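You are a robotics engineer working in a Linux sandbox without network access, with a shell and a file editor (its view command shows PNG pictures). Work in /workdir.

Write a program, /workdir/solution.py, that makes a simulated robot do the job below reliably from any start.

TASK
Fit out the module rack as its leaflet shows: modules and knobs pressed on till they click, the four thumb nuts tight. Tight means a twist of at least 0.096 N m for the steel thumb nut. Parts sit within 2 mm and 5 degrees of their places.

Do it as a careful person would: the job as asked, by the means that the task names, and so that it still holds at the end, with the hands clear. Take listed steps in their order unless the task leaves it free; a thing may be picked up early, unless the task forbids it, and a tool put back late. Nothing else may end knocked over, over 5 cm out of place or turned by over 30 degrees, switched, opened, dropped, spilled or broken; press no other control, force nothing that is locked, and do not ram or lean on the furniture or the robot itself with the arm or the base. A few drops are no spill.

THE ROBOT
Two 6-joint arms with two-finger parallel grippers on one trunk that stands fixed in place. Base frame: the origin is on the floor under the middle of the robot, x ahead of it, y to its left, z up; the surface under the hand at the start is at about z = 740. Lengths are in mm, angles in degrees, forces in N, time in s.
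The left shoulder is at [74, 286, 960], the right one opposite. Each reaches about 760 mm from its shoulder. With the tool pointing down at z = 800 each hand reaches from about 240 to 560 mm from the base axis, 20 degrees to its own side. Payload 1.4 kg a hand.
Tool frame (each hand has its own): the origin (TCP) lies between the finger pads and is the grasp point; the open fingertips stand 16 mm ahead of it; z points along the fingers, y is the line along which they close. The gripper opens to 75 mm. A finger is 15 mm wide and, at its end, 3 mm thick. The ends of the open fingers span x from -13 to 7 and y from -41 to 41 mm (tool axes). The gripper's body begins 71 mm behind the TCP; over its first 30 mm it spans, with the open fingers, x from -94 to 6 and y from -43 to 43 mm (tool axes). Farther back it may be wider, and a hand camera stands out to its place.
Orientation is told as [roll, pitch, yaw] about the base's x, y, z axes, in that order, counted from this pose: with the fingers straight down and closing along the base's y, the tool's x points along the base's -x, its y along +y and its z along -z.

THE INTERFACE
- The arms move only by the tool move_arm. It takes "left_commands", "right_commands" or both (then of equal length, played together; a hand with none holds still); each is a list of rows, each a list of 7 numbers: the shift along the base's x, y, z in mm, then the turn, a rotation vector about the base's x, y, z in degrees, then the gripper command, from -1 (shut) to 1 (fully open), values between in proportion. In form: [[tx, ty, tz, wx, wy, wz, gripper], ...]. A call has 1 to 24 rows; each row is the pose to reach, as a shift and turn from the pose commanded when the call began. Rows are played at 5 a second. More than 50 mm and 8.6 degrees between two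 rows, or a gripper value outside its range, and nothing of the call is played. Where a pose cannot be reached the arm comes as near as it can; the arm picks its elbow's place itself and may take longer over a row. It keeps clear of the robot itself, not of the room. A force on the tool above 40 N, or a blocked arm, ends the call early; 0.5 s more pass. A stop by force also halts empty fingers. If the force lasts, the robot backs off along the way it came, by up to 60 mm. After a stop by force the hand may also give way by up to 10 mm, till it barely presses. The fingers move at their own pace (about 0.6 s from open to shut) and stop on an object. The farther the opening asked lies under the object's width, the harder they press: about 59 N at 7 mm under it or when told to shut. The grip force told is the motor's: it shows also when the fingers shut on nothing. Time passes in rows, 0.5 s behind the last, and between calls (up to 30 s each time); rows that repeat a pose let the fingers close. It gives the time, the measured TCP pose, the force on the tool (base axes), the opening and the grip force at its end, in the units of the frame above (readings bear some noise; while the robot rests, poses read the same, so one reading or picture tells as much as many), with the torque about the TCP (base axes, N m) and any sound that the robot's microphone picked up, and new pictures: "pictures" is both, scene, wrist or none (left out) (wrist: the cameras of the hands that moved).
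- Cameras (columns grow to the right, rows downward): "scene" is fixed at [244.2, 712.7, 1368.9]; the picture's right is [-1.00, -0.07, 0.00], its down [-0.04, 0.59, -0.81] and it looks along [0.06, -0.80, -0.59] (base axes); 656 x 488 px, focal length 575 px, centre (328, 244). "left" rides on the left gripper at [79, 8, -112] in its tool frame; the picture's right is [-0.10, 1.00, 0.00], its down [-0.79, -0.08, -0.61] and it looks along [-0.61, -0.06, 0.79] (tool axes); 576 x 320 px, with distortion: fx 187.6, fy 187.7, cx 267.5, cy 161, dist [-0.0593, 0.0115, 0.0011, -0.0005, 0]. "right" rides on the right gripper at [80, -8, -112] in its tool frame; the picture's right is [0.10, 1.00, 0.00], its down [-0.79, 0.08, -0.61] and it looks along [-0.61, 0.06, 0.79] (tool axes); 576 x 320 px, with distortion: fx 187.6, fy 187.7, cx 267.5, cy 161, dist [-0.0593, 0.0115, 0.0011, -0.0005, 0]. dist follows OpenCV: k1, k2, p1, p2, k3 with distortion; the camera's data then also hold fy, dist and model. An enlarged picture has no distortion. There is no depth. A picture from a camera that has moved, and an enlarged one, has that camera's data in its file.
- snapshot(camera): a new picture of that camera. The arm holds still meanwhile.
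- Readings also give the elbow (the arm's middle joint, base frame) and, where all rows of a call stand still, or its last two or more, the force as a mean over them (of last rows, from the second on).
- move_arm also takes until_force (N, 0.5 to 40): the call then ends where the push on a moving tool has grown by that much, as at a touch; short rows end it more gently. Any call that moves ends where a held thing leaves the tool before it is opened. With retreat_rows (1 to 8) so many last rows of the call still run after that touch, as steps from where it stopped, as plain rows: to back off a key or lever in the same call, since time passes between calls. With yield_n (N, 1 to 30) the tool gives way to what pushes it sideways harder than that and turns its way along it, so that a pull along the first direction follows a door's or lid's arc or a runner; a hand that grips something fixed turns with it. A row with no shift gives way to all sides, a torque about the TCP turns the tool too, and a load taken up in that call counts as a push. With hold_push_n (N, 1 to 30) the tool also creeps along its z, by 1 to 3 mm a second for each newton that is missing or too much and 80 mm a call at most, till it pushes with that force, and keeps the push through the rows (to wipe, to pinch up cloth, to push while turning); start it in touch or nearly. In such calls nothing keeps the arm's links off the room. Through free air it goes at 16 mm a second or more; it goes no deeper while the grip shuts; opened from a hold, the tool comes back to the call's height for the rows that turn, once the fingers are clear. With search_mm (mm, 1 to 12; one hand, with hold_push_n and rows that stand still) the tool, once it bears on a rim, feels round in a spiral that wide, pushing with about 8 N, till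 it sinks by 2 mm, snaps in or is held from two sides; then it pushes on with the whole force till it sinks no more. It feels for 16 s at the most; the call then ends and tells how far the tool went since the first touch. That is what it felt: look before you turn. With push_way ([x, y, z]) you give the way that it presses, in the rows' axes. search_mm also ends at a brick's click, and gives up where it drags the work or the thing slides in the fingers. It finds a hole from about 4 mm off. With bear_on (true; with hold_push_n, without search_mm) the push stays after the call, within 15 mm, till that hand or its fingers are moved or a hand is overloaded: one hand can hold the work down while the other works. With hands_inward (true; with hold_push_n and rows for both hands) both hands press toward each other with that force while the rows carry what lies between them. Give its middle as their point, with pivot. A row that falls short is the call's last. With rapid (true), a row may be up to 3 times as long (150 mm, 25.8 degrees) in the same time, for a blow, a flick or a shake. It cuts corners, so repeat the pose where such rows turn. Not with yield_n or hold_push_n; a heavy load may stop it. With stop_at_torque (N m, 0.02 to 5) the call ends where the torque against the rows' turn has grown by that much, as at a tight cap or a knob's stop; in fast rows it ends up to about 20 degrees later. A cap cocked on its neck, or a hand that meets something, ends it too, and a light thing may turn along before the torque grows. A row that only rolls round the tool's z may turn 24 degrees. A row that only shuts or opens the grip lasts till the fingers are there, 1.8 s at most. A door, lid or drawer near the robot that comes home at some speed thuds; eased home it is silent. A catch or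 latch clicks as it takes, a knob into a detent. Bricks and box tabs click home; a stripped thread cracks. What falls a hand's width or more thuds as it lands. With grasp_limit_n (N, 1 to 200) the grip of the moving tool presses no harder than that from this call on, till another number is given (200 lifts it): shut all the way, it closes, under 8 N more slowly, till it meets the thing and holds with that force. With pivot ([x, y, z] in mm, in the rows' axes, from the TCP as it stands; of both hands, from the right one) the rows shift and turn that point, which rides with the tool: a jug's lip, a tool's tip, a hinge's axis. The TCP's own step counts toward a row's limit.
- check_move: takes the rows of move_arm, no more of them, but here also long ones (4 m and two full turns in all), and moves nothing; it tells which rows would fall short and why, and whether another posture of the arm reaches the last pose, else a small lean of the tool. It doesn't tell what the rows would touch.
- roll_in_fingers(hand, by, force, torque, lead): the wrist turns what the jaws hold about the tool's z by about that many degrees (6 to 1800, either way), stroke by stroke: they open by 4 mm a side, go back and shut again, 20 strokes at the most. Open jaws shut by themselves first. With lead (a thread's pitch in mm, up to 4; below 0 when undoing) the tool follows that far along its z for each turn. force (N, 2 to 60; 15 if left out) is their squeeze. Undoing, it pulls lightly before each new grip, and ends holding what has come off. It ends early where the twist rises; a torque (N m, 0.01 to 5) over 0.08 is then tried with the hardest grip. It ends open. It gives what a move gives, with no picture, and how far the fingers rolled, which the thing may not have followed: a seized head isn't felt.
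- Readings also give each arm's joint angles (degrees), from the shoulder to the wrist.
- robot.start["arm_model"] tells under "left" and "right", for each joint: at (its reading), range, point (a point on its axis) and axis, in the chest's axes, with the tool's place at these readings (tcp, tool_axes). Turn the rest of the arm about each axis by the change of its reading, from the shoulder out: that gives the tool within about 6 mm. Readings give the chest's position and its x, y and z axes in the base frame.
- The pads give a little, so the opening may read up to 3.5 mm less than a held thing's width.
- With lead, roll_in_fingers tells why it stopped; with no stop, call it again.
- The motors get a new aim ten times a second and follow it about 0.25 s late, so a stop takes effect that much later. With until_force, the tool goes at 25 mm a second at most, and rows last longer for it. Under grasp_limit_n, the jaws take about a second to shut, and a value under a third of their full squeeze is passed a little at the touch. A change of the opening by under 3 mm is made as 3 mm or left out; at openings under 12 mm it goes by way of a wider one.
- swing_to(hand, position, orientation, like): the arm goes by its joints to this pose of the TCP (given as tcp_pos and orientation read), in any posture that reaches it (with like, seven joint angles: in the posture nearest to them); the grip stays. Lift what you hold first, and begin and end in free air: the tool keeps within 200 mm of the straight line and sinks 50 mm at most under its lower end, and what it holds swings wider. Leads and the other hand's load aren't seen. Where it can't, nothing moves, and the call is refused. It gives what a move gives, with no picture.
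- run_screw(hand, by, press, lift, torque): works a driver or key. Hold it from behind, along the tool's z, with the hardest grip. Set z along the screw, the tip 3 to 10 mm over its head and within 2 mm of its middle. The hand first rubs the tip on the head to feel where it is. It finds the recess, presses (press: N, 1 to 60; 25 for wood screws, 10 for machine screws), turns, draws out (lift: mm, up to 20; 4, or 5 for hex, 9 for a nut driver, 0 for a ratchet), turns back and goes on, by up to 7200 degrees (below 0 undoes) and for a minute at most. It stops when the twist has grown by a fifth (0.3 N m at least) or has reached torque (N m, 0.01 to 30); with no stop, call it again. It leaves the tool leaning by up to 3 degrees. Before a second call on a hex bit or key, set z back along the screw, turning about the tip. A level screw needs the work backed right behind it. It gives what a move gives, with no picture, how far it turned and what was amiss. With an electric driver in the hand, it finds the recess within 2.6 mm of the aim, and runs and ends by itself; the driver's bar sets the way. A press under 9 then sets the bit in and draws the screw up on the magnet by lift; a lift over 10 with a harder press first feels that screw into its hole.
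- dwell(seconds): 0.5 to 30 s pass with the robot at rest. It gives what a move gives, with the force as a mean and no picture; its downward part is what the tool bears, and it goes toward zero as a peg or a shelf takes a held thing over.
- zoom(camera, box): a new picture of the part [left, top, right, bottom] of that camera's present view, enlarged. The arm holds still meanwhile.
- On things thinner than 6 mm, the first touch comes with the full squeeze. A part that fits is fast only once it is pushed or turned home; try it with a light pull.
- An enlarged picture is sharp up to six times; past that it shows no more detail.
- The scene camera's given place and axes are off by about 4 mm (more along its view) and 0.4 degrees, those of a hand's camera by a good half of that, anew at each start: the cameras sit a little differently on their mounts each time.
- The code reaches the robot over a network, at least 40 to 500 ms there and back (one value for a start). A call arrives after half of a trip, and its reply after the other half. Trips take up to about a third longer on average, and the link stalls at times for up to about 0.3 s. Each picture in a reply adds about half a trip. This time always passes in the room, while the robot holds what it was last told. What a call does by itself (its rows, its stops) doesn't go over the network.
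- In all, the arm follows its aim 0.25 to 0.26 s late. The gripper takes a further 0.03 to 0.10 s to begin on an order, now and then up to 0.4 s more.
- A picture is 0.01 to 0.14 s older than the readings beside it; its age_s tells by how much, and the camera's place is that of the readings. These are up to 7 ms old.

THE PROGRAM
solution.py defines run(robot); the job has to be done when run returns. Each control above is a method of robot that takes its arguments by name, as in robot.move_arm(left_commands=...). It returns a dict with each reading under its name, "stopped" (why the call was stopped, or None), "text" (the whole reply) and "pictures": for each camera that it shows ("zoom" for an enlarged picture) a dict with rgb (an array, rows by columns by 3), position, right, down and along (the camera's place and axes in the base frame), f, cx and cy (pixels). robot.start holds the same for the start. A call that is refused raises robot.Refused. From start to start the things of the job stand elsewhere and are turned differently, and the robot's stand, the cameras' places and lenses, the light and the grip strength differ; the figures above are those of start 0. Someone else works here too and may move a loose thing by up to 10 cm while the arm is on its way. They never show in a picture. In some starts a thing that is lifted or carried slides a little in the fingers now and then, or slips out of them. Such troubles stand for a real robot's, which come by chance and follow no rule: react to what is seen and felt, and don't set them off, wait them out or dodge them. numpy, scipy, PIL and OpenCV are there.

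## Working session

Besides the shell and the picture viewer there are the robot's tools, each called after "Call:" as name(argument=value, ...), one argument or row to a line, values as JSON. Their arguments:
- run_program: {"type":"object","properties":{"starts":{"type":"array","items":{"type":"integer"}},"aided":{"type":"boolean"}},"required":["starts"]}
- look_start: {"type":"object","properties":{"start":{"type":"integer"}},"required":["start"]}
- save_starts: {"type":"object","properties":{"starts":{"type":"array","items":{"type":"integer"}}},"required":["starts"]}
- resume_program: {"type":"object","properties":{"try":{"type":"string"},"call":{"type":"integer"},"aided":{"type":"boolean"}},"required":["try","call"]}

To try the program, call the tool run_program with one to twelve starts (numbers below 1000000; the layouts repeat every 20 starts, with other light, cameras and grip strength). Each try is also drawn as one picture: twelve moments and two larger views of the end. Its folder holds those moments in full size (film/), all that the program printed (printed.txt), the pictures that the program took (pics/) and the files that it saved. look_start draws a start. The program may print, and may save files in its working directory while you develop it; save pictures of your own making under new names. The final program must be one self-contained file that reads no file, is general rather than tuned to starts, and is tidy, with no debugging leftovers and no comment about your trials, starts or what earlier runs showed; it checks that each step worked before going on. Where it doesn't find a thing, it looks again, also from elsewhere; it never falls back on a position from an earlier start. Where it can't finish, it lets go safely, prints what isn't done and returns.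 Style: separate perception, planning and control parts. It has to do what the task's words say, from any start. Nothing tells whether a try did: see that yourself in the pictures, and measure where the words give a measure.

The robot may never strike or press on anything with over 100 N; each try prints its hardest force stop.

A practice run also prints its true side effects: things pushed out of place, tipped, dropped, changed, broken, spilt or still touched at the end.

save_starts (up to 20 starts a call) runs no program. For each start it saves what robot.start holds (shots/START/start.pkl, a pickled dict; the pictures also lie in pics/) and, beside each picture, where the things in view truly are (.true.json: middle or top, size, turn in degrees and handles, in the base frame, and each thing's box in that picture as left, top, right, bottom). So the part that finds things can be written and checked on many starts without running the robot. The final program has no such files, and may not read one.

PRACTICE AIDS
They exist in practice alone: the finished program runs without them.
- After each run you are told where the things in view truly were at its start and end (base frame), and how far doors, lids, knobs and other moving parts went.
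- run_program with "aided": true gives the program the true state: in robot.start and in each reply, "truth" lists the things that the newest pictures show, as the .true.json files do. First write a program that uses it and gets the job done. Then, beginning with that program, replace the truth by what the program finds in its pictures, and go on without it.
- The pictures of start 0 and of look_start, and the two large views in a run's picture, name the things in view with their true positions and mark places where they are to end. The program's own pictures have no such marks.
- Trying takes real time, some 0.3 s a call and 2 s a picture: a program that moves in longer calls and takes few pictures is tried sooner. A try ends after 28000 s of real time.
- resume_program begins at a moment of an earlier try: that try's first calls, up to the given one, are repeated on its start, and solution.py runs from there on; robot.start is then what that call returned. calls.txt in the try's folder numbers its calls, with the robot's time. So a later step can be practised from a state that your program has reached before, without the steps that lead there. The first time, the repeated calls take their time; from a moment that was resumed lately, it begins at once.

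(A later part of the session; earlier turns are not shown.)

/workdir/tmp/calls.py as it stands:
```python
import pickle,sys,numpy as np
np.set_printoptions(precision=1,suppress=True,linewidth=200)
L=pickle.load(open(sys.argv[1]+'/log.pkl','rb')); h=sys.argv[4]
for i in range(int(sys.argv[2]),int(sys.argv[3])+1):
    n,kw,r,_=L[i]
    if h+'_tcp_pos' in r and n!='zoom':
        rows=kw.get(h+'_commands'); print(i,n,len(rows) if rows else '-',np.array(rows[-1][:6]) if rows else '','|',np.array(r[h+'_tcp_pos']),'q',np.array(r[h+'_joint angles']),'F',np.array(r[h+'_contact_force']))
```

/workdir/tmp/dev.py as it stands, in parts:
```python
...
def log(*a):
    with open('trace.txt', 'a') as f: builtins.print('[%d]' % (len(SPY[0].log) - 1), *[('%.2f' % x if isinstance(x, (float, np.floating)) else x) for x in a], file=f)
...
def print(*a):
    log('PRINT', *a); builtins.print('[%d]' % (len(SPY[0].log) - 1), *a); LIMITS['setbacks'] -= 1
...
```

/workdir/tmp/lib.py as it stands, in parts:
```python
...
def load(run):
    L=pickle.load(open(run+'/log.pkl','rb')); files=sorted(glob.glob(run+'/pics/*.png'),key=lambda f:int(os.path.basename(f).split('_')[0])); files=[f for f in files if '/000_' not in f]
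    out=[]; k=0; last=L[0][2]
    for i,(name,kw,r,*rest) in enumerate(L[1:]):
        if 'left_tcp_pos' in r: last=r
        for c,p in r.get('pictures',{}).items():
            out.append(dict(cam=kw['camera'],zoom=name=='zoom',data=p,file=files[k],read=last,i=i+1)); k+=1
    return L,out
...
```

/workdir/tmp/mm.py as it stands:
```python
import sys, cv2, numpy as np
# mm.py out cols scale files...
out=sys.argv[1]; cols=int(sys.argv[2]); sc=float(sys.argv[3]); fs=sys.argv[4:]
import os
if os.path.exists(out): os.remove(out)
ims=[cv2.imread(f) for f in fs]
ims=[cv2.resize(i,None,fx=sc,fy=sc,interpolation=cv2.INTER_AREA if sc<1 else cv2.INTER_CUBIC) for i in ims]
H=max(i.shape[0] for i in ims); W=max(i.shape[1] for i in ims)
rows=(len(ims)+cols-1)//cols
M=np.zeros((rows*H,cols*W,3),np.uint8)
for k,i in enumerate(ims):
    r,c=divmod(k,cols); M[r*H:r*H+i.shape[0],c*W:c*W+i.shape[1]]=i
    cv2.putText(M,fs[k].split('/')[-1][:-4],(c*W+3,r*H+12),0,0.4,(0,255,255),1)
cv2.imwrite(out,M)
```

```bash
cd /workdir && awk -F'[][]' '$2>=1050 && $2<=1085' runs/048_start415/trace.txt | grep -v "NOPLAN" | cut -c1-170
```

```text
[1050]    dip [ 0.6 -1.2  0.2 -0.1 -0.3 -0.1] F[0.  1.5 6.4] Mz 0.02 op 14.9
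[1051]    fingers F[-1.2  1.5  4.8] Mz 0.02 op 32.7 moved [ 2.2 -0.6 -0.3]
[1052]  SET green small knob 2204.70
[1054]     see l f677 cam [ 0.2 -0.   0.1 -0.  -0.   0. ] 
[1054]     verdict [-134.  124.    7.] 12 n1 green small knob a90 0.67 0.10
[1056]     see l f702 cam [-0.1 -0.1 -0.6  0.  -0.  -0. ] R0.72 B0.86
[1056]     verdict [-134.  124.    7.] 12 n2 green small knob a90 0.74 0.12
[1056]  examined green small knob [-136.3  124.4    7.4] a90 0.86
[1056]  PLAN green small knob via cost 9.5/1.2 left w16/32 yaw-88 tilt-30 roll0 -> [-170.   30.    2.] a20 yaw-90 tilt40 roll0 cpu 1
[1058]     see l f550 cam [ 0.3 -0.8 -0.5  0.1 -0.2 -0.1] R0.59 B0.86 gsk0.84
[1059]    go [ 0.8 -0.3 -0.7 -0.2 -0.   0. ]
[1060]     see l f739 cam [ 0.1  0.1 -0.   0.  -0.   0. ] gsk0.81
[1061]    dip [-0.2  0.6 -0.6 -0.2 -0.1 -0. ] F[ 0.4 -1.2  3.7] Mz 0.03 op 31.9
[1062]    fingers F[-0.5 -0.5  2.4] Mz -0.02 op 14.6 moved [-0.2 -0.1 -0.1]
[1063]     see l f740 cam [-0.  0.  0. -0. -0. -0.] gsk0.81 held [-0.1 -0.1  0.   0.1 -0.3 -0.2]
[1065]     see l f740 cam [-0.2 -0.3 -0.3  0.  -0.1 -0. ] R0.73 B0.87 gsk0.75 held [ 0.  -0.   0.  -0.  -0.1  0.1]
[1065]  PICKED green small knob [-0.  -0.1 -0.8  0.1 -0.2 -0.1] 2231.50
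[1067]     see l f352 cam [-0.2  0.4  0.9  0.2 -0.   0. ] R0.74 B0.82 bm0.80 ym0.64 gm0.75 tn0.71 tn0.77 tn0.74 ylk0.71 glk0.60 gsk0.78 held [-0.1 -0.  -0.1  0.1 -0.1 -0.
[1068]    go [-3.8  3.7 -3.3  0.1  0.5  0.2]
[1069]     see l f740 cam [-0.3  0.   0.1 -0.1 -0.   0. ] B0.79 gsk0.76 held [ 0.1 -0.   0.1  0.  -0.1 -0. ]
[1070]    dip [-1.4  1.8  0.5  0.1  0.5  0.3] F[-1.7  3.1  9. ] Mz 0.06 op 14.6
[1071]     ! {'stopped': 'stopped in row 1 (left hand): the force on the tool passed its limit at 40 N (the readings are from after the stop); the commanded pose is now t
[1071] PRINT Setback: the left arm stopped: stopped in row 1 (left hand): the force on the tool passed its limit at 40 N (the readings are from after the stop); the comma
[1074]     see l f740 cam [ 0.3  0.  -0.1  0.   0.   0. ] B0.87 gsk0.07 held [-0.  0. -0. -0. -0.  0.]
[1074]     find_held 0.19 [ -0.   -3.6   2.1 -11.   -0.7  -0.2]
[1074]  PLAN green small knob via cost 4.2/1.2 left w16/32 yaw-88 tilt-30 roll0 -> [-97. 142.   2.] a20 yaw-69 tilt40 roll0 cpu 0
[1076]     see l f352 cam [ 0.4  0.3  0.3  0.1 -0.  -0.1] R0.68 B0.84 rm0.69 tn0.69 tn0.69 tn0.56 rlk0.65 blk0.54 ylk0.45 rsk0.63 bsk0.83 ysk0.77 gsk0.11 held [ 0.  0.  0
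[1076]     find_held 0.19 [  2.7  -5.    2.7 -22.9 -10.1  -0.3]
[1077]    go [-0.5  0.6 -2.1  0.1  0.5  0.4]
[1078]     see l f740 cam [-0.6 -0.3 -0.5 -0.1 -0.   0.2] R0.83 gsk0.11 held [-0. -0. -0.  0. -0. -0.]
[1078]     find_held 0.23 [  2.3  -4.8   2.1 -19.2  -7.9  -0. ]
[1079]    dip [-0.2  0.7 -2.   0.3  0.3 -0.2] F[-0.4  0.4  4.4] Mz -0.03 op 32.7
[1080]    fingers F[0.1 0.3 4.9] Mz -0.01 op 50.8 moved [ 2.2 -0.6  0.3]
[1081]  SET green small knob 2261.90
[1083]     see l f679 cam [ 0.4  0.2 -0.   0.1 -0.1  0. ] R0.80
[1083]     verdict [-94. 139.   8.] 12 n1 green small knob a90 0.03 0.02
[1085]     see l f685 cam [-0.1 -0.3  0.2  0.1  0.1  0. ] R0.76 rm0.79
[1085]     verdict [-94. 139.   8.] 12 n2 green small knob a90 0.02 0.01
[1085]  examined green small knob REFUTED [-93.5 139.4   8.5]
```

```bash
cd /workdir && grep -n "SEARCHED\|examined\|PART thumb\|DRAWN\|FIT " runs/048_start414/trace.txt | cut -c1-150 | head -70
```

```text
92:[56] SEARCHED 16 147.30 cpu 35.15
97:[56] PART thumb_nut [-96.1 357.4  -0.8] a90 0.63  
98:[56] PART thumb_nut [ -85.9 -142.1    6.3] a0 0.72  
99:[56] PART thumb_nut [ 131.7 -141.8   -3.9] a179 0.68  
100:[56] PART thumb_nut [-117.    17.1    6.3] a0 0.76  
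115:[64]  examined thumb nut REFUTED [-96.1 357.4  -0.8]
118:[67]  examined thumb nut [ -87.2 -141.4    6.4] a0 0.82
123:[75]  examined thumb nut [ 132.1 -141.9   -3.8] a180 0.83
126:[77]  examined thumb nut [-117.8   16.9    6.4] a0 0.68
129:[79]  examined blue small knob [-110.4 -206.9    8.5] a0 0.82
165:[79] SEARCHED 16 210.40 cpu 18.47
170:[79] PART thumb_nut [ -35.7 -265.     8.8] a91 0.82  
171:[79] PART thumb_nut [ -86.8 -141.7    6.4] a0 0.82 sure 
172:[79] PART thumb_nut [ 132.1 -141.9   -3.8] a180 0.83 sure 
173:[79] PART thumb_nut [-117.8   16.9    6.4] a0 0.68 sure 
184:[81]  examined red module [  10.1 -245.2   36.3] a0 0.87
211:[106] FIT module red True 280.90 cpu 2.98
218:[112]  examined blue module [ 38.2 163.7  19.7] a88 0.74
242:[136]  examined blue module [-149.7  236.9   19.5] a88 0.73
261:[156]  examined blue module [-115.5  232.6   36. ] a0 0.87
286:[179] FIT module blue True 466.40 cpu 47.78
289:[181]  examined yellow module [  10.1 -170.1   36.3] a0 0.86
316:[209] FIT module yellow True 526.90 cpu 2.97
320:[213]  examined green module [ -6.7 293.3  18.7] a89 0.76
339:[232] SEARCHED 4 584.60 cpu 1.79
342:[234]  examined green module [ -6.5 263.5  35.9] a0 0.86
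368:[259] FIT module green True 633.00 cpu 13.78
459:[352] FIT nut red True 867.70 cpu 6.65
575:[474] FIT nut blue True 1166.00 cpu 10.11
578:[478]  examined thumb nut [-131.1 -131.2    9.3] a90 0.82
599:[501]  examined thumb nut [-124.   -65.7    6.2] a1 0.79
696:[599] FIT nut yellow True 1465.00 cpu 12.60
701:[606]  examined thumb nut REFUTED [ -38.1 -266.5    9.2]
718:[610] SEARCHED 1 1492.20 cpu 3.60
723:[615]  examined thumb nut [ 96.4 -64.7   5.8] a1 0.85
741:[615] SEARCHED 1 1505.90 cpu 3.23
744:[618]  examined thumb nut [ 96.3 -64.8   5.9] a1 0.82
796:[640] SEARCHED 1 1588.40 cpu 20.07
803:[647]  examined thumb nut REFUTED [-53.4 358.2  -1.5]
850:[655] SEARCHED 1 1648.40 cpu 21.56
855:[662]  examined thumb nut [ 96.  -64.9   6.1] a0 0.87
917:[670] SEARCHED 1 1725.40 cpu 31.06
920:[672]  examined thumb nut [ 96.4 -64.9   5.9] a0 0.83
990:[678] SEARCHED 1 1777.70 cpu 34.49
995:[682]  examined thumb nut [ 96.4 -65.    5.8] a1 0.88
1075:[688] SEARCHED 1 1831.50 cpu 34.92
1080:[692]  examined thumb nut [ 96.5 -64.8   5.9] a1 0.85
1169:[701] SEARCHED 1 1895.40 cpu 41.76
1176:[707]  examined thumb nut REFUTED [-94.5 360.9  -1.9]
1259:[707] SEARCHED 1 1906.40 cpu 41.25
1262:[711]  examined thumb nut [ 96.5 -64.5   5.8] a0 0.80
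1348:[711] SEARCHED 1 1947.50 cpu 43.75
1353:[715]  examined thumb nut [ 96.3 -65.1   5.9] a1 0.85
1439:[715] SEARCHED 1 1984.50 cpu 39.78
1444:[721]  examined thumb nut [ 96.2 -64.6   5.9] a0 0.85
1530:[721] SEARCHED 1 2031.20 cpu 42.59
1533:[725]  examined thumb nut [ 96.4 -64.6   5.8] a0 0.75
1619:[725] SEARCHED 1 2074.30 cpu 40.93
1624:[732]  examined thumb nut [ 96.  -64.9   6. ] a0 0.85
1711:[732] SEARCHED 1 2121.70 cpu 42.01
1716:[739]  examined thumb nut [ 96.5 -64.6   5.8] a0 0.78
1720:[739] FIT nut green False 2169.60 cpu 499.40
1804:[739] SEARCHED 1 2169.60 cpu 39.56
1807:[741]  examined thumb nut [ 96.3 -65.    5.8] a0 0.81
1894:[741] SEARCHED 1 2202.80 cpu 40.63
1897:[743]  examined thumb nut [ 96.5 -65.    5.8] a0 0.78
1984:[743] SEARCHED 1 2236.00 cpu 40.52
```

```bash
cd /workdir && export OPENBLAS_NUM_THREADS=1 && grep -h "   drag\| DRAWN" runs/04[3-8]_start*/trace.txt | cut -c1-190 | head -30; python3 tmp/calls.py runs/048_start407 1002 1011 left; python3 tmp/calls.py runs/048_start415 1068 1074 left; python3 tmp/mm.py tmp/m_a.png 3 0.8 runs/048_start407/o0999.jpg runs/048_start407/o1001.jpg runs/048_start407/o1011.jpg runs/048_start415/o1065.jpg runs/048_start415/o1069.jpg runs/048_start415/o1074.jpg
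```

```text
[151]    drag [-37.7  -0.7   0.5  -0.1  -0.2   0.3] lead [-2.2 -1.1  1.7  5.8 -2.5  2.3] F[13.  -2.   0.4] Mz 0.14 op 2.9
[162]  DRAWN [-35.    1.4  -0.   -0.   -0.    0.9] 444.60
[107]    drag [-37.4  -2.5   0.4  -0.1   0.   -0.7] lead [ 1.8 -1.5  1.7  3.8  1.3 -1.3] F[14.5  3.5 -4.8] Mz -0.15 op 2.9
[116]  DRAWN [-35.9  -4.   -0.   -0.    0.   -1.1] 293.40
[109]    drag [-37.5  -2.5   0.3  -0.1   0.   -1.3] lead [ 1.3 -2.   1.1  3.7  0.2 -0.1] F[11.2  3.6 -1. ] Mz 0.11 op 2.8
[118]  DRAWN [-35.7  -5.3  -0.    0.    0.   -1.5] 315.80
[129]    drag [-36.1   2.6   0.7  -0.1  -0.4   0.8] lead [-2.3 -1.3  1.4  6.  -2.   2.1] F[12.  -2.   0.4] Mz 0.17 op 2.9
[138]  DRAWN [-33.1   6.1   0.   -0.    0.    1.5] 285.70
[129]    drag [-37.5   1.5   0.3   0.   -0.3   0.5] lead [-1.9 -1.6  1.   4.3 -1.6  1.8] F[10.7 -1.  -2.5] Mz 0.16 op 2.9
[138]  DRAWN [-35.3   2.4   0.    0.    0.    1. ] 314.80
[111]    drag [-35.9   2.2   0.2   0.   -0.1   0.4] lead [-2.1 -1.4  1.   4.3 -2.6  0.5] F[10.7 -1.6 -3. ] Mz 0.06 op 2.9
[120]  DRAWN [-33.7   2.9   0.   -0.    0.    0.7] 262.60
[120]    drag [-36.6   0.8   0.3   0.   -0.2   0.9] lead [-2.7 -1.7  1.7  5.2 -3.2  0.5] F[12.9 -2.9  0.2] Mz -0.05 op 2.9
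[129]  DRAWN [-33.3   4.8   0.   -0.    0.    1.6] 347.40
[113]    drag [-36.2  -2.1   0.7   0.   -0.4  -0.3] lead [ 2.1 -1.2  1.5  6.1  1.6 -0.9] F[11.5  0.6 -0.1] Mz 0.01 op 2.9
[122]  DRAWN [-34.4  -4.3   0.   -0.    0.   -0.6] 285.30
[106]    drag [-36.4  -3.1   0.6  -0.   -0.3  -0.3] lead [ 2.  -1.6  1.3  4.2  0.8 -1.2] F[12.1  1.6 -1.9] Mz 0.02 op 2.9
[115]  DRAWN [-34.1  -4.2  -0.   -0.    0.   -0.9] 272.90
[101]    drag [-37.1  -3.1   0.   -0.1   0.1  -0.5] lead [ 1.6 -1.6  1.4  3.7  1.1 -0.4] F[14.4  2.9 -6. ] Mz -0.01 op 2.9
[110]  DRAWN [-36.1  -3.7   0.   -0.    0.   -0.6] 272.90
[104]    drag [-35.7  -2.    0.9   0.1  -0.6  -0.4] lead [ 1.9 -1.3  1.4  5.   1.7 -0.5] F[12.8  1.3  0. ] Mz 0.01 op 3.0
[113]  DRAWN [-33.1  -3.6   0.   -0.    0.   -1.1] 295.60
[105]    drag [-36.4   2.5   0.5   0.   -0.3   0.6] lead [-2.5 -1.3  1.4  6.2 -2.2  2.2] F[12.5 -0.1  0.8] Mz 0.19 op 2.7
[114]  DRAWN [-33.2   5.2   0.1  -0.   -0.    1.5] 236.00
[98]    drag [-38.5   2.3   0.2   0.3  -0.3   0.8] lead [-3.  -1.3  0.9  4.9 -4.6  1.8] F[11.9  1.5 -0.7] Mz 0.19 op 2.9
[109]  DRAWN [-36.7   4.9  -0.2   0.1  -0.    1.6] 232.40
[113]    drag [-37.9  -2.2   0.2  -0.1  -0.   -0.4] lead [ 1.4 -1.4  1.4  4.2  1.8 -0.5] F[11.6  1.1  0. ] Mz -0.02 op 2.9
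[122]  DRAWN [-36.   -3.1   0.    0.   -0.   -0.5] 276.60
[134]    drag [-36.2   1.7   0.3  -0.    0.1   0.8] lead [-2.3 -1.5  1.7  5.7 -2.   0.1] F[13.8 -4.4  0.6] Mz -0.03 op 3.0
[143]  DRAWN [-34.1   2.9  -0.    0.    0.    0.9] 303.00
1002 move_arm 5 [ 7.5 -1.3 11.8 -1.3 -1.   0.3] | [271.9 -84.7 787.5] q [ 64.2  33.2   0.  111.4   6.7  89.6 -33.2] F [ 1.6 -4.8 -1.9]
1003 move_arm 11 [ -2.4   4.4 -36.1   1.2   0.9   0.6] | [271.8 -83.1 767. ] q [ 64.   36.    0.  112.7   2.5  89.7 -32.7] F [-0.1  1.1  5. ]
1004 move_arm 7 [ 1.6  0.6 -2.9  0.2 -0.2 -0.5] | [274.5 -84.3 766.6] q [ 63.9  36.3   0.  112.5   2.   89.8 -33. ] F [-0.9 -0.2  7. ]
1005 move_arm 7 [-5.8 -1.5 -0.5 -0.2  0.4 -0. ] | [269.3 -80.7 766.4] q [ 64.3  35.7   0.  113.2   2.7  90.  -32.7] F [-0.1  1.4  8. ]
1006 move_arm 7 [-3.  -4.8  0.2 -0.3  0.4 -0.7] | [267.6 -84.4 766.4] q [ 64.6  36.1   0.  112.5   2.9  89.7 -32.7] F [-2.3  5.   9.3]
1007 move_arm 5 [0. 0. 0. 0. 0. 0.] | [270.6 -87.2 769.9] q [ 64.6  35.8   0.  112.5   2.4  90.2 -32.7] F [ 0.1 -0.4  2.3]
1008 move_arm 11 [ 3.   0.2 95.9 -0.7 -0.3 -0.2] | [272.1 -84.3 855.9] q [ 64.3  24.6   0.  106.6  19.7  90.  -33.2] F [-1.3  0.1 -2.5]
1009 swing_to -  | [271.8 -84.3 855.5] q [ 64.3  24.6   0.  106.7  19.7  90.1 -33.2] F [-0.8 -0.6  0. ]
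1010 move_arm 17 [  5.8   6.3  -5.1   1.6   0.1 -47.1] | [279.9 -80.  857.4] q [ 57.2  26.8   0.  101.1  34.6  68.3 -83.8] F [-0.7  0.2  2.5]
1068 move_arm 12 [ -4.8   0.9 -71.1   0.5  -0.1   0.3] | [255.9  64.2 774.5] q [ 40.5  16.6   0.  144.5  -6.   61.4 -44.8] F [0.5 0.3 1.5]
1070 move_arm 7 [  2.3  -1.1 -17.4   0.2  -0.3  -0. ] | [258.7  61.9 762.6] q [ 40.5  20.    0.  144.1  -9.   61.6 -44.7] F [-1.7  3.1  9. ]
1071 move_arm 4 [0. 0. 0. 0. 0. 0.] | [258.9  61.6 760.3] q [ 40.5  20.6   0.  144.2  -9.8  61.5 -44.7] F [-0.7  0.1  2.5]
1072 move_arm 11 [ 4.  -0.8 93.6 -0.9 -0.6 -0.2] | [259.   65.9 848.8] q [ 39.7   1.9   0.  138.1  15.2  61.  -45.7] F [-0.5 -0.7 -3.5]
1073 swing_to -  | [258.7  65.7 848.8] q [ 39.8   1.9   0.  138.1  15.2  61.1 -45.7] F [-0.2 -0.7 -0.5]
```

View /workdir/tmp/m_a.png

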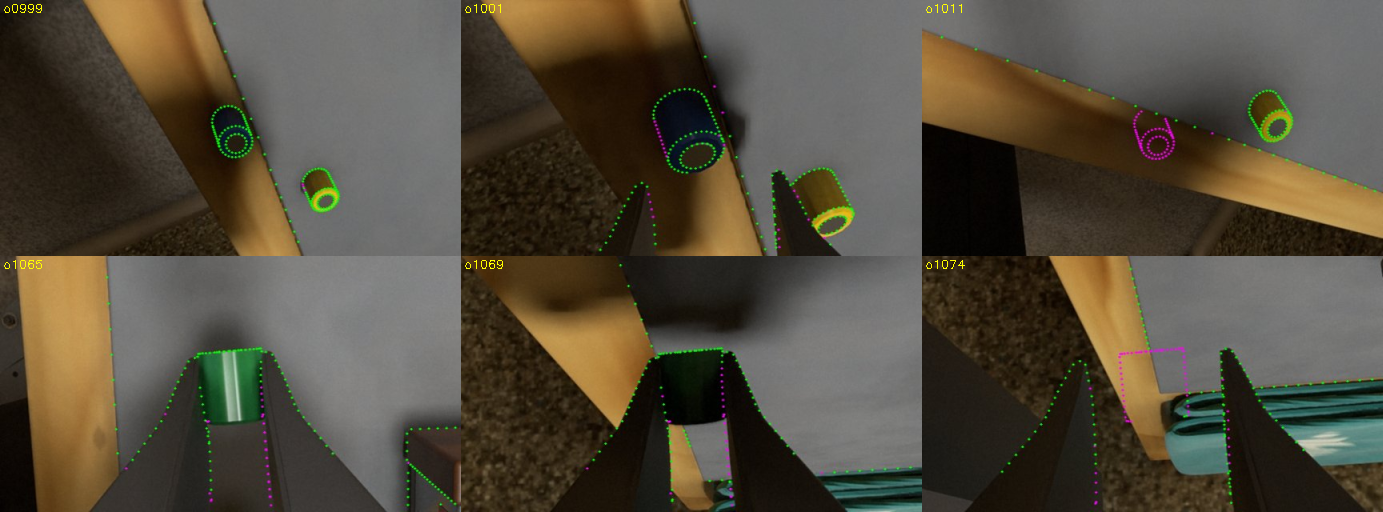

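```bash
cd /workdir && export OPENBLAS_NUM_THREADS=1 && python3 - <<'E'
import pickle,glob,numpy as np
for d,a,b in (('048_start407',1005,1011),('048_start415',1069,1074)):
    L=pickle.load(open(f'runs/{d}/log.pkl','rb'))
    for i in range(a,b):
        n,k,r,_=L[i]
        if 'left_opening' in r: print(d,i,n,r['left_opening'],r['left_grip_force'],r.get('heard'),r['clock'],[ (kk,v) for kk,v in r.items() if 'stop' in kk and v and kk!='stopped'])
E
grep -l "passed its limit" runs/0[2-4]*_start*/trace.txt | head -20; cat src/p3_world.py | sed -n 1,140p
```

```text
048_start407 1005 move_arm 31.6 0.1 None 2211.3 []
048_start407 1006 move_arm 31.6 0.1 None 2213.3 []
048_start407 1007 move_arm 15.4 52.0 None 2214.2 [('stops so far', '1, the hardest at 40 N'), ('stopped in row 1 (left hand)', 'the force on the tool passed its limit at 40 N (the readings are from after the stop); the commanded pose is now the measured one')]
048_start407 1008 move_arm 14.6 51.7 None 2217.1 [('stops so far', '1, the hardest at 40 N')]
048_start407 1009 swing_to 14.6 52.2 None 2217.9 [('stops so far', '1, the hardest at 40 N')]
048_start407 1010 move_arm 31.6 0.1 thud 2222.3 [('stops so far', '1, the hardest at 40 N')]
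048_start415 1070 move_arm 14.6 51.0 None 2242.0 []
048_start415 1071 move_arm 32.7 0.1 None 2242.9 [('stops so far', '1, the hardest at 40 N'), ('stopped in row 1 (left hand)', 'the force on the tool passed its limit at 40 N (the readings are from after the stop); the commanded pose is now the measured one')]
048_start415 1072 move_arm 32.7 0.1 None 2245.8 [('stops so far', '1, the hardest at 40 N')]
048_start415 1073 swing_to 32.7 0.1 None 2246.7 [('stops so far', '1, the hardest at 40 N')]
runs/024_start104/trace.txt
runs/028_start138/trace.txt
runs/031_start203/trace.txt
runs/031_start206/trace.txt
runs/044_start364/trace.txt
runs/048_start407/trace.txt
runs/048_start415/trace.txt


# ======================================================================================================
# Perception: where the hands and the things truly are
# ======================================================================================================

POOR_MATCH = 0.3        # with fewer of its edges found, a thing is not where it is thought to be


def spread(shift, turn, about=np.zeros(3)):
    """The covariance of a twist from deviations in mm and degrees, the turn being about a given point."""
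    M = lever(-np.asarray(about, float))
    return M @ np.diag(np.r_[np.broadcast_to(shift, 3), np.broadcast_to(turn, 3) * DEG] ** 2) @ M.T


def both_axes(R):
    return np.kron(np.eye(2), R)


class Thing:
    """A rigid thing. Its pose is kept relative to its parent: another thing, a hand's name, or None for the room."""

    def __init__(self, kind, colour, shape):
        self.kind, self.colour, self.shape = kind, colour, shape
        self.parent, self.local = None, None
        self.slot = None                # its place in the covariance
        self.sure = False               # whether it has been looked at closely where it lies
        self.score = 0.0                # how well it matched when it was found
        self.doubts = 0                 # in how many pictures on end it has not matched
        self.last_place = None
        self.fitted = False             # whether it has clicked home, or has been turned tight
        self.fallen = False             # whether it has slipped out of the fingers and lies as it fell
        self.misses = []                # tool poses with which it could not be picked up or pushed home

    @property
    def found(self):
        return self.local is not None

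    @property
    def plain(self):
        """Whether it has been found beyond doubt; shadows and print may pass for a nut."""
        return self.found and (self.sure or self.kind != "nut" or self.score > 0.73)

    @property
    def loose(self):
        return self.found and self.parent is None

    @property
    def round(self):
        return self.kind in RADIUS

    def __str__(self):
        noun = {"large": "large knob", "small": "small knob", "nut": "thumb nut"}.get(self.kind, self.kind)
        return f"{self.colour} {noun}" if self.colour else noun


class ArmErrors:
    """How a hand's true pose departs from what its motors read."""

    OFFSET, STAND, FLEX, PLAY, SLACK, MOUNT = (slice(k, k + 6) for k in range(0, 36, 6))
    COUNT = 36
    PRIOR = np.r_[np.array([2, 1, 1, 3, 3, 3]) * DEG, 7, 7, 7, np.full(3, 1.5 * DEG),
                  np.array([0, 0.04, 0.06, 0.25, 0.4, 0]) * DEG, np.array([0.1, 0.05, 0.05, 0.1, 0.1, 0.1]) * DEG,
                  np.full(3, 0.6), np.full(3, 0.15 * DEG), np.full(3, 3.0), np.full(3, 0.25 * DEG)]
    STAND_CENTRE = np.array([400.0, 0.0, 850.0])
    MASSES = np.array([1.2, 1.0, 0.5, 0.4, 0.7])

    def __init__(self, hand):
        self.hand = hand
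        self.values = np.zeros(self.COUNT)
        self.values[self.FLEX] = np.array([0, 0.05, 0.1, 0.55, 0.8, 0]) * DEG
        self.values[self.PLAY] = -np.array([0.18, 0.05, 0.05, 0.05, 0.05, 0.05]) * DEG

    def weight_torques(self, q):
        points, axes, T = joint_frames(self.hand, q)
        lumps = np.vstack([(points[1:4] + points[2:5]) / 2, points[4], carry(T, [-40, 0, -90])])
        torques = np.einsum("jlc,jc->jl", np.cross(lumps - points[:, None], -EZ), axes) * self.MASSES * 9.81e-3
        return np.triu(torques, -1).sum(1)

    def bend(self, q, sense):
        return self.values[self.OFFSET] + self.values[self.FLEX] * self.weight_torques(q) + self.values[self.PLAY] * sense

    def stand(self):
        return nudged(pose(self.STAND_CENTRE), self.values[self.STAND]) @ pose(-self.STAND_CENTRE)

    def tool(self, q, sense):
        """The true pose of the tool when the motors read q and last turned in the given senses."""
        return nudged(self.stand() @ forward(self.hand, q + self.bend(q, sense)), self.values[self.SLACK])

    def rate(self, q, sense):
        """The twist of the tool for a change in each of the values."""
        J = both_axes(self.stand()[:3, :3]) @ jacobian(self.hand, q + self.bend(q, sense))
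        return np.hstack([J, lever(self.tool(q, sense)[:3, 3] - self.STAND_CENTRE), J * self.weight_torques(q),
                          J * sense, np.eye(6), np.zeros((6, 6))])

    def rough_joints(self, T):
        """The readings at which the tool has these true poses, to within a degree; for stacks of poses."""
        return joints_for(self.hand, inverse(self.stand()) @ T) - self.values[self.OFFSET]

    def joints(self, T, sense=0.0):
        """The readings at which the tool has this true pose; NaN out of reach."""
        true = joints_for(self.hand, inverse(self.stand()) @ nudged(T, -self.values[self.SLACK]))
        return true - self.bend(true - self.values[self.OFFSET], sense)


class World:
    """One Kalman filter over the errors of both arms and the poses of all things, fed by edges in pictures."""

    def __init__(self, mounts):
        self.mounts, self.rng = mounts, np.random.default_rng(0)
        self.site = None                # the pose in which the rack stands when the work begins
        self.errors = {hand: ArmErrors(hand) for hand in HANDS}
        self.arm_slot = {hand: slice(k * ArmErrors.COUNT, (k + 1) * ArmErrors.COUNT) for k, hand in enumerate(HANDS)}
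        self.joints, self.sense = {}, {hand: np.zeros(6) for hand in HANDS}
        self.rack, self.board = Thing("rack", None, rack_shape()), Thing("board", None, board_shape())
        self.modules = {colour: Thing("module", colour, module_shape(colour)) for colour in COLOURS}
        self.knobs = [Thing(size, colour, knob_shape(size, colour)) for size in SHAFT_X for colour in COLOURS]
        self.nuts = [Thing("nut", None, nut_shape()) for _ in COLOURS]
        self.parts = [*self.modules.values(), *self.nuts, *self.knobs]
        self.things = [self.rack, self.board, *self.parts]
        for k, thing in enumerate(self.things):
            thing.slot = slice(2 * ArmErrors.COUNT + 6 * k, 2 * ArmErrors.COUNT + 6 * k + 6)
        self.P = np.diag(np.r_[ArmErrors.PRIOR, ArmErrors.PRIOR, np.zeros(6 * len(self.things))] ** 2)

    def pose(self, item):
        """The true pose of a thing or of a hand's tool."""
        if item is None:
            return np.eye(4)
        if item in HANDS:
            return self.errors[item].tool(self.joints[item], self.sense[item])
        return self.pose(item.parent) @ item.local

    def middle(self, thing):
        return carry(self.pose(thing), thing.shape.middle)

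    def held(self, hand):
        return next((thing for thing in self.parts if thing.parent == hand), None)

    def camera(self, hand):
        return self.pose(hand) @ self.mount(hand)
```

```bash
cd /workdir && grep -n "GRIP_POINT =\|FINGERTIP_Z\b.*=\|HANDLE_X\b.*=\|SEAT_Z\b.*=\|SLOT_Y =" src/p[01]*.py; grep -n "def module_shape" -A22 src/p1_shape.py; sed -n 141,215p src/p3_world.py; cat tmp/nopress.py tmp/ed1.py
```

```text
src/p1_shape.py:133:SLOT_Y = dict(zip(COLOURS, (63.0, 21.0, -21.0, -63.0)))
src/p1_shape.py:134:SEAT_Z, STUD_TOP = 12.7, 74.0                                      # in the rack, above the board
src/p1_shape.py:135:PANEL_Z, SHAFT_TOP, HOLE_X, HANDLE_X = 53.0, 66.5, -60.0, 7.0      # in a module, from the middle of its underside
src/p1_shape.py:144:FINGERTIP_Z, FINGERTIP_HALF, GRIP_POINT = 16.0, 6.2, np.array([-1.0, 0.0, 11.0])       # in the tool frame
src/p1_shape.py:152:    shape.box((HANDLE_X - 3.9, HANDLE_X + 3.9), (-12.9, 12.9), (PANEL_Z, 72.9), "steel", fillet=1.5)
147:def module_shape(colour):
148-    shape = Shape().box((-67.8, 67.8), (-20.1, 20.1), (50.1, PANEL_Z), colour)
149-    shape.box((-49.75, 49.75), (-18.6, 18.6), (6.1, 50.1), colour)
150-    for k in (-1, 1):
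151-        shape.block((*sorted((21 * k, 48 * k)), -16.8, 16.8, 0), (*sorted((19 * k, 49.75 * k)), -18.6, 18.6, 6.1), colour)
152-    shape.box((HANDLE_X - 3.9, HANDLE_X + 3.9), (-12.9, 12.9), (PANEL_Z, 72.9), "steel", fillet=1.5)
153-    print_z = (PANEL_Z - 0.1, PANEL_Z + 0.03)
154-    shape.cylinder(HOLE_X, 0, 3.35, print_z, "any", ["top"])
155-    for x, dial in ((SHAFT_X["large"], 15.45), (SHAFT_X["small"], 13.45)):
156-        shape.cylinder(x, 0, dial, print_z, "dark", ["top"])
157-        shape.cylinder(x, 0, 4.6, (PANEL_Z, KNOB_Z), "steel", ["top"])
158-        shape.cylinder(x, 0, 3.0, (KNOB_Z, 65.3), "steel", ["top", "flank"])
159-    return shape.done()
160-
161-
162-def rack_shape():
163-    shape = Shape().box((-50.9, 50.9), (-84, 84), (0, 10), "grey", "none")
164-    for k in (-1, 1):
165-        shape.box((-70.9, 70.9), (84 * k, 98 * k), (4.8, 65.4), "brown", fillet=2)
166-        shape.box((50.9 * k, 68.8 * k), (-84, 84), (0, 62), "grey")
167-    for y in (-42, 0, 42):
168-        shape.box((-50.9, 50.9), (y - 1.5, y + 1.5), (0, 58), "grey", "top")
169-    for colour, y in SLOT_Y.items():

    def mount(self, hand):
        return nudged(self.mounts[hand], self.errors[hand].values[ArmErrors.MOUNT])

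    def solids(self, but=()):
        return [(thing.shape, self.pose(thing)) for thing in self.things if thing.found and thing not in but]

    def rate(self, item):
        """The twist of a thing or a tool, in the room's axes, for a change in each of the filter's values."""
        rate = np.zeros((6, len(self.P)))
        if item in HANDS:
            rate[:, self.arm_slot[item]] = self.errors[item].rate(self.joints[item], self.sense[item])
        elif item is not None:
            R = self.pose(item.parent)[:3, :3]
            rate = lever(R @ item.local[:3, 3]) @ self.rate(item.parent)
            rate[:, item.slot] = both_axes(R)
        return rate

    def relative_rate(self, thing, base):
        return self.rate(thing) - lever((self.pose(thing) - self.pose(base))[:3, 3]) @ self.rate(base)

    def camera_rate(self, hand):
        R = self.pose(hand)[:3, :3]
        rate = lever(R @ self.mount(hand)[:3, 3]) @ self.rate(hand)
        rate[:, self.arm_slot[hand]][:, ArmErrors.MOUNT] = both_axes(R)
        return rate

    def put(self, thing, local, covariance, parent=None):
        """Starts the estimate of a thing afresh."""
        thing.parent, thing.local, thing.doubts = parent, local, 0
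        self.P[thing.slot, :] = self.P[:, thing.slot] = 0
        self.P[thing.slot, thing.slot] = covariance

    def hand_over(self, thing, parent):
        """Keeps a thing's pose relative to another parent from now on."""
        T, base = self.pose(thing), self.pose(parent)
        change = np.eye(len(self.P))
        change[thing.slot] = both_axes(base[:3, :3].T) @ self.relative_rate(thing, parent)
        self.P = change @ self.P @ change.T
        thing.parent, thing.local = parent, inverse(base) @ T

    def forget(self, thing):
        thing.last_place = self.middle(thing) if thing.plain else thing.last_place
        self.put(thing, None, 0.0)
        thing.sure, thing.fitted, thing.score = False, False, 0.0

    def loosen(self, thing, shift, turn):
        """Allows for a move of a thing, of so many mm and degrees along and about the room's axes."""
        T, axes = self.pose(thing), both_axes(self.pose(thing.parent)[:3, :3])
        self.P[thing.slot, thing.slot] += axes.T @ spread(shift, turn, T[:3, :3] @ thing.shape.middle) @ axes

    def doubt_arm(self, hand):
        self.P[self.arm_slot[hand], self.arm_slot[hand]] += np.diag((ArmErrors.PRIOR / 3) ** 2)

    def felt(self, thing, base, gap):
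        """Takes in that a thing touched another when it was thought to be gap above it."""
        row = self.relative_rate(thing, base)[2]
        gain = self.P @ row / (row @ self.P @ row + 0.35 ** 2)
        self.apply(-gain * gap)
        self.P -= np.outer(gain, row @ self.P)

    def anchor(self, thing):
        """Takes a thing's pose as exact, so that the frame of all estimates stops drifting."""
        shared = self.P[:, thing.slot]
        self.P = self.P - shared @ np.linalg.solve(shared[thing.slot], shared.T)

    def over_rack(self, point):
        on_rack = carry(inverse(self.pose(self.rack)), point)
        return (np.abs(on_rack[..., :2]) < RACK_HALF).all(-1) & (on_rack[..., 2] > SEAT_Z + PANEL_Z)

    def floor(self, point):
        """The height of the table, the board or the seated modules' panels under a point."""
        over_board = (np.abs(carry(inverse(self.pose(self.board)), point)[..., :2]) < BOARD_HALF).all(-1)
        return np.select([self.over_rack(point), over_board], [BOARD_Z + SEAT_Z + PANEL_Z, BOARD_Z], TABLE_Z)

_ptc = push_till_click
def push_till_click(arm, tool, point):
    if MOUNT and not arm.pressing.fitted: return
    _ptc(arm, tool, point)
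wrap(Finisher, 'push', None, lambda *a: MOUNT.clear())
LIMITS['clock'] = 6000
import re
def sub(f,a,b,n=1):
    p='/workdir/src/'+f; s=open(p).read(); assert s.count(a)>=1,(f,a); assert n==0 or s.count(a)==n,(f,a,s.count(a)); open(p,'w').write(s.replace(a,b))
```

```bash
cd /workdir && for d in $(ls -d runs/0[34]*_start* | awk -F'start' '$2%20==7'); do [ -f $d/trace.txt ] && { echo == $d; grep -A12 "PLAN blue small" $d/trace.txt | grep "PLAN blue small\|dip\|fingers\|PICKED" | grep -v NOPLAN | head -7 | cut -c1-140; }; done; for d in runs/048_start400 runs/048_start420; do echo == $d; grep -m1 -A22 "PLAN green small" $d/trace.txt | grep "PLAN green small\|dip\|fingers\|PICKED\|SNATCH\| gsk" | cut -c1-140; done
```

```text
== runs/033_start247
[922]  PLAN blue small knob final cost 7.5/2.9 left w16/32 yaw-67 tilt22 roll15 -> [46. 21. 68.] a0 yaw-29 tilt23 roll0 cpu 0
[928]    dip [-0.3 -0.6  3.2 -0.1 -0.1  0.3] F[-1.4  2.9  3.8] Mz -0.02 op 31.9
[929]    dip [-2.5  1.8  5.   0.7  0.4 -0.3] F[-1.4  0.5  7.3] Mz 0.05 op 31.9
[930]    dip [ 1.8 -1.9  5.7 -0.5 -0.2 -0. ] F[-1.5  1.   6.1] Mz -0.01 op 31.9
[931]    dip [ 3.   1.3  5.5  0.1 -0.3  0.6] F[-0.9  0.9  5.8] Mz 0.03 op 31.9
[932]    fingers F[-2.2  1.1  7.5] Mz -0.01 op 15.1 moved [-1.3 -0.8  1.3]
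[935]  PICKED blue small knob [ 0.4 -0.4  3.5  1.9  0.4 -0.8] 2098.10
== runs/036_start307
[1022]  PLAN blue small knob final cost 7.6/3.6 left w16/32 yaw-83 tilt29 roll15 -> [46. 21. 68.] a0 yaw-29 tilt30 roll0 cpu 0
[1027]    dip [-0.8 -1.   3.3 -0.3 -0.1 -0.3] F[-3.2  3.1  7.1] Mz 0.08 op 31.7
[1028]    dip [ 2.  -2.2  5.7 -0.8 -0.3  0.1] F[-1.2  1.   6.9] Mz -0.02 op 31.7
[1029]    dip [ 2.6  0.2  5.8 -0.4 -0.3  0.6] F[-1.2  2.6  8.5] Mz 0.04 op 31.7
[1030]    dip [ 1.3 -4.5  6.1 -1.  -0.6 -0.1] F[-0.5  1.9  7.4] Mz 0.06 op 31.7
[1031]    fingers F[-2.6  4.9  9.4] Mz 0.04 op 15.4 moved [ 1.  -1.3  1.6]
[1034]  PICKED blue small knob [ 8.1 -0.7  1.9  0.8 -0.  -0.5] 2481.10
== runs/043_start367
[1024]  PLAN blue small knob final cost 5.4/2.7 left w16/32 yaw-76 tilt23 roll15 -> [46. 21. 68.] a0 yaw-27 tilt23 roll0 cpu 0
[1029]    dip [-0.2  2.2  3.7  0.1 -0.2  0.2] F[ 0.2 -0.6  5.8] Mz 0.01 op 31.9
[1030]    dip [-1.4  3.3  6.   0.3 -0.4  0.2] F[-0.6  3.2  7.3] Mz -0.02 op 31.9
[1031]    dip [-1.9  1.3  6.3 -0.1 -0.2 -0.4] F[-1.3 -0.1  8.1] Mz 0.01 op 31.9
[1032]    dip [-2.   1.3  6.2 -0.   0.2 -0.2] F[-2.1  0.4  6.8] Mz -0.04 op 31.9
[1033]    fingers F[-2.8  1.7  7.9] Mz -0.02 op 14.7 moved [ 0.1 -0.3  1.3]
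[1036]  PICKED blue small knob [ 2.7 -0.5  4.   1.7  0.5 -0.7] 2647.20
== runs/048_start407
[997]  PLAN blue small knob final cost 5.4/2.7 left w16/32 yaw-96 tilt23 roll15 -> [46. 21. 68.] a0 yaw-27 tilt23 roll0 cpu 0
[1003]    dip [-0.7 -0.1  3.7 -0.2 -0.   0.1] F[-0.1  1.1  5. ] Mz -0.03 op 31.6
[1004]    dip [ 1.4 -1.2  5.7 -0.5 -0.4  0.1] F[-0.9 -0.2  7. ] Mz 0.02 op 31.6
[1005]    dip [-0.3  2.8  5.7  0.3 -0.1  0.2] F[-0.1  1.4  8. ] Mz -0.01 op 31.6
[1006]    dip [-2.5  1.7  6.   0.1  0.1 -0.1] F[-2.3  5.   9.3] Mz 0.02 op 31.6
[1009]  PLAN blue small knob final cost 7.0/4.3 left w16/32 yaw-143 tilt23 roll15 -> [46. 21. 68.] a0 yaw-27 tilt23 roll0 cpu 0
== runs/048_start400
[876]  PLAN green small knob via cost 21.1/5.2 left w16/32 yaw0 tilt-27 roll0 -> [-94. 201.   7.] a90 yaw66 tilt-26 roll0 cpu 1
[880]     see l f533 cam [ 1.1  0.4 -0.3  0.1 -0.2 -0. ] B0.87 gsk0.60
[882]     see l f737 cam [-0.8  0.3 -0.1  0.   0.  -0.1] B0.77 gsk0.52
[884]    dip [ 1.6  0.2  3.6 -0.2 -0.   0.2] F[4.1 0.2 8. ] Mz 0.05 op 31.5
[885]    dip [2.2 0.1 7.  0.1 0.1 0.1] F[ 5.2  1.7 11.7] Mz 0.04 op 31.5
[886]    dip [ 3.9 -0.2  6.7 -0.  -0.1 -0. ] F[ 2.6  1.6 11.2] Mz 0.01 op 31.5
[887]    dip [ 3.2 -0.7  6.4 -0.2 -0.2 -0. ] F[2.9 2.1 9.2] Mz 0.01 op 31.5
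[888]    fingers F[2.5 2.4 8.7] Mz -0.08 op 14.8 moved [-2.6 -0.8 -1.1]
[889]     see l f740 cam [-0.  0. -0. -0.  0.  0.] gsk0.01 held [0. 0. 0. 0. 0. 0.]
[891]     see l f740 cam [ 0.   0.1  0.   0.   0.  -0. ] gsk0.71 held [-0.5 -0.1 -0.4  0.  -0.7 -0. ]
[891]  PICKED green small knob [-3.7 -0.1  0.5  0.  -0.7 -0. ] 2245.90
[893]     see l f358 cam [-0.4 -0.7 -0.3  0.1 -0.2 -0. ] R0.83 B0.85 gsk0.77 held [-0.  -0.   0.1 -0.  -0.5  0.1]
[895]     see l f740 cam [-0. -0. -0.  0. -0.  0.] gsk0.62 held [ 0.3 -0.2 -0.7 -0.2 -0.5  0.4]
[896]    dip [ 0.3  0.6  0.6 -0.1 -0.1  0.2] F[-0.3 -0.2  3.6] Mz 0.0 op 14.8
[897]    fingers F[-0.8 -1.   1.3] Mz -0.03 op 32.8 moved [-0.3  0.1 -2.3]
[900]  PLAN green small knob via cost 9.0/1.2 left w16/32 yaw-113 tilt-30 roll0 -> [-126.  130.    2.] a20 yaw-100 tilt40 roll0 cpu 1
== runs/048_start420
[829]  PLAN green small knob via cost 20.4/4.8 left w16/32 yaw-6 tilt-23 roll8 -> [-149.  175.    7.] a90 yaw87 tilt-22 roll0 cpu 1
[833]     see l f526 cam [ 0.5  0.  -0.2  0.  -0.1  0. ] B0.86 gsk0.53
[835]     see l f736 cam [-1.4  0.1 -0.2  0.   0.1  0. ] B0.86 gsk0.24
[837]    dip [1.9 0.4 3.2 0.2 0.1 0.2] F[2.7 1.3 9.3] Mz 0.02 op 31.6
[838]    dip [ 3.4 -1.1  5.5 -0.2  0.   0. ] F[ 3.8  1.4 13.1] Mz -0.02 op 31.6
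[839]    dip [ 2.2 -0.7  5.2  0.1  0.3 -0. ] F[ 3.8  2.2 10.4] Mz 0.11 op 31.2
[840]    dip [ 2.3 -0.4  5.8  0.2  0.2 -0.1] F[ 3.7  1.1 12.4] Mz 0.04 op 31.6
[841]    fingers F[ 2.4 -0.2 10.2] Mz -0.06 op 14.8 moved [-0.9 -1.2 -1.5]
[842]     see l f739 cam [ 0.1 -0.   0.  -0.  -0.  -0. ] gsk0.01 held [0. 0. 0. 0. 0. 0.]
[844]     see l f739 cam [-0.  -0.1 -0.  -0.  -0.  -0. ] gsk0.74 held [ 0.  -0.1  0.1 -0.1  0.6  0.2]
[844]  PICKED green small knob [-1.4 -0.1  1.  -0.1  0.5  0.2] 1987.90
[846]     see l f357 cam [-0.2 -0.2 -1.1 -0.2 -0.1  0. ] R0.64 B0.85 gsk0.72 held [ 0.2 -0.2 -0.6 -0.2 -1.1  0.6]
[848]     see l f739 cam [ 0. -0. -0.  0.  0. -0.] gsk0.58 held [-0.1  0.   0.4  0.1  0.7 -0.3]
[849]    dip [-0.6  0.4 -1.1 -0.6  0.7  0.5] F[-1.1  2.7  9.5] Mz -0.01 op 14.8
[850]    fingers F[-0.9 -1.1  1. ] Mz 0.03 op 32.8 moved [-0.1 -0.   0.6]
[853]  PLAN green small knob via cost 9.0/1.2 left w16/32 yaw-92 tilt-30 roll0 -> [-157.   86.    2.] a20 yaw-127 tilt40 roll0 cpu 1
```

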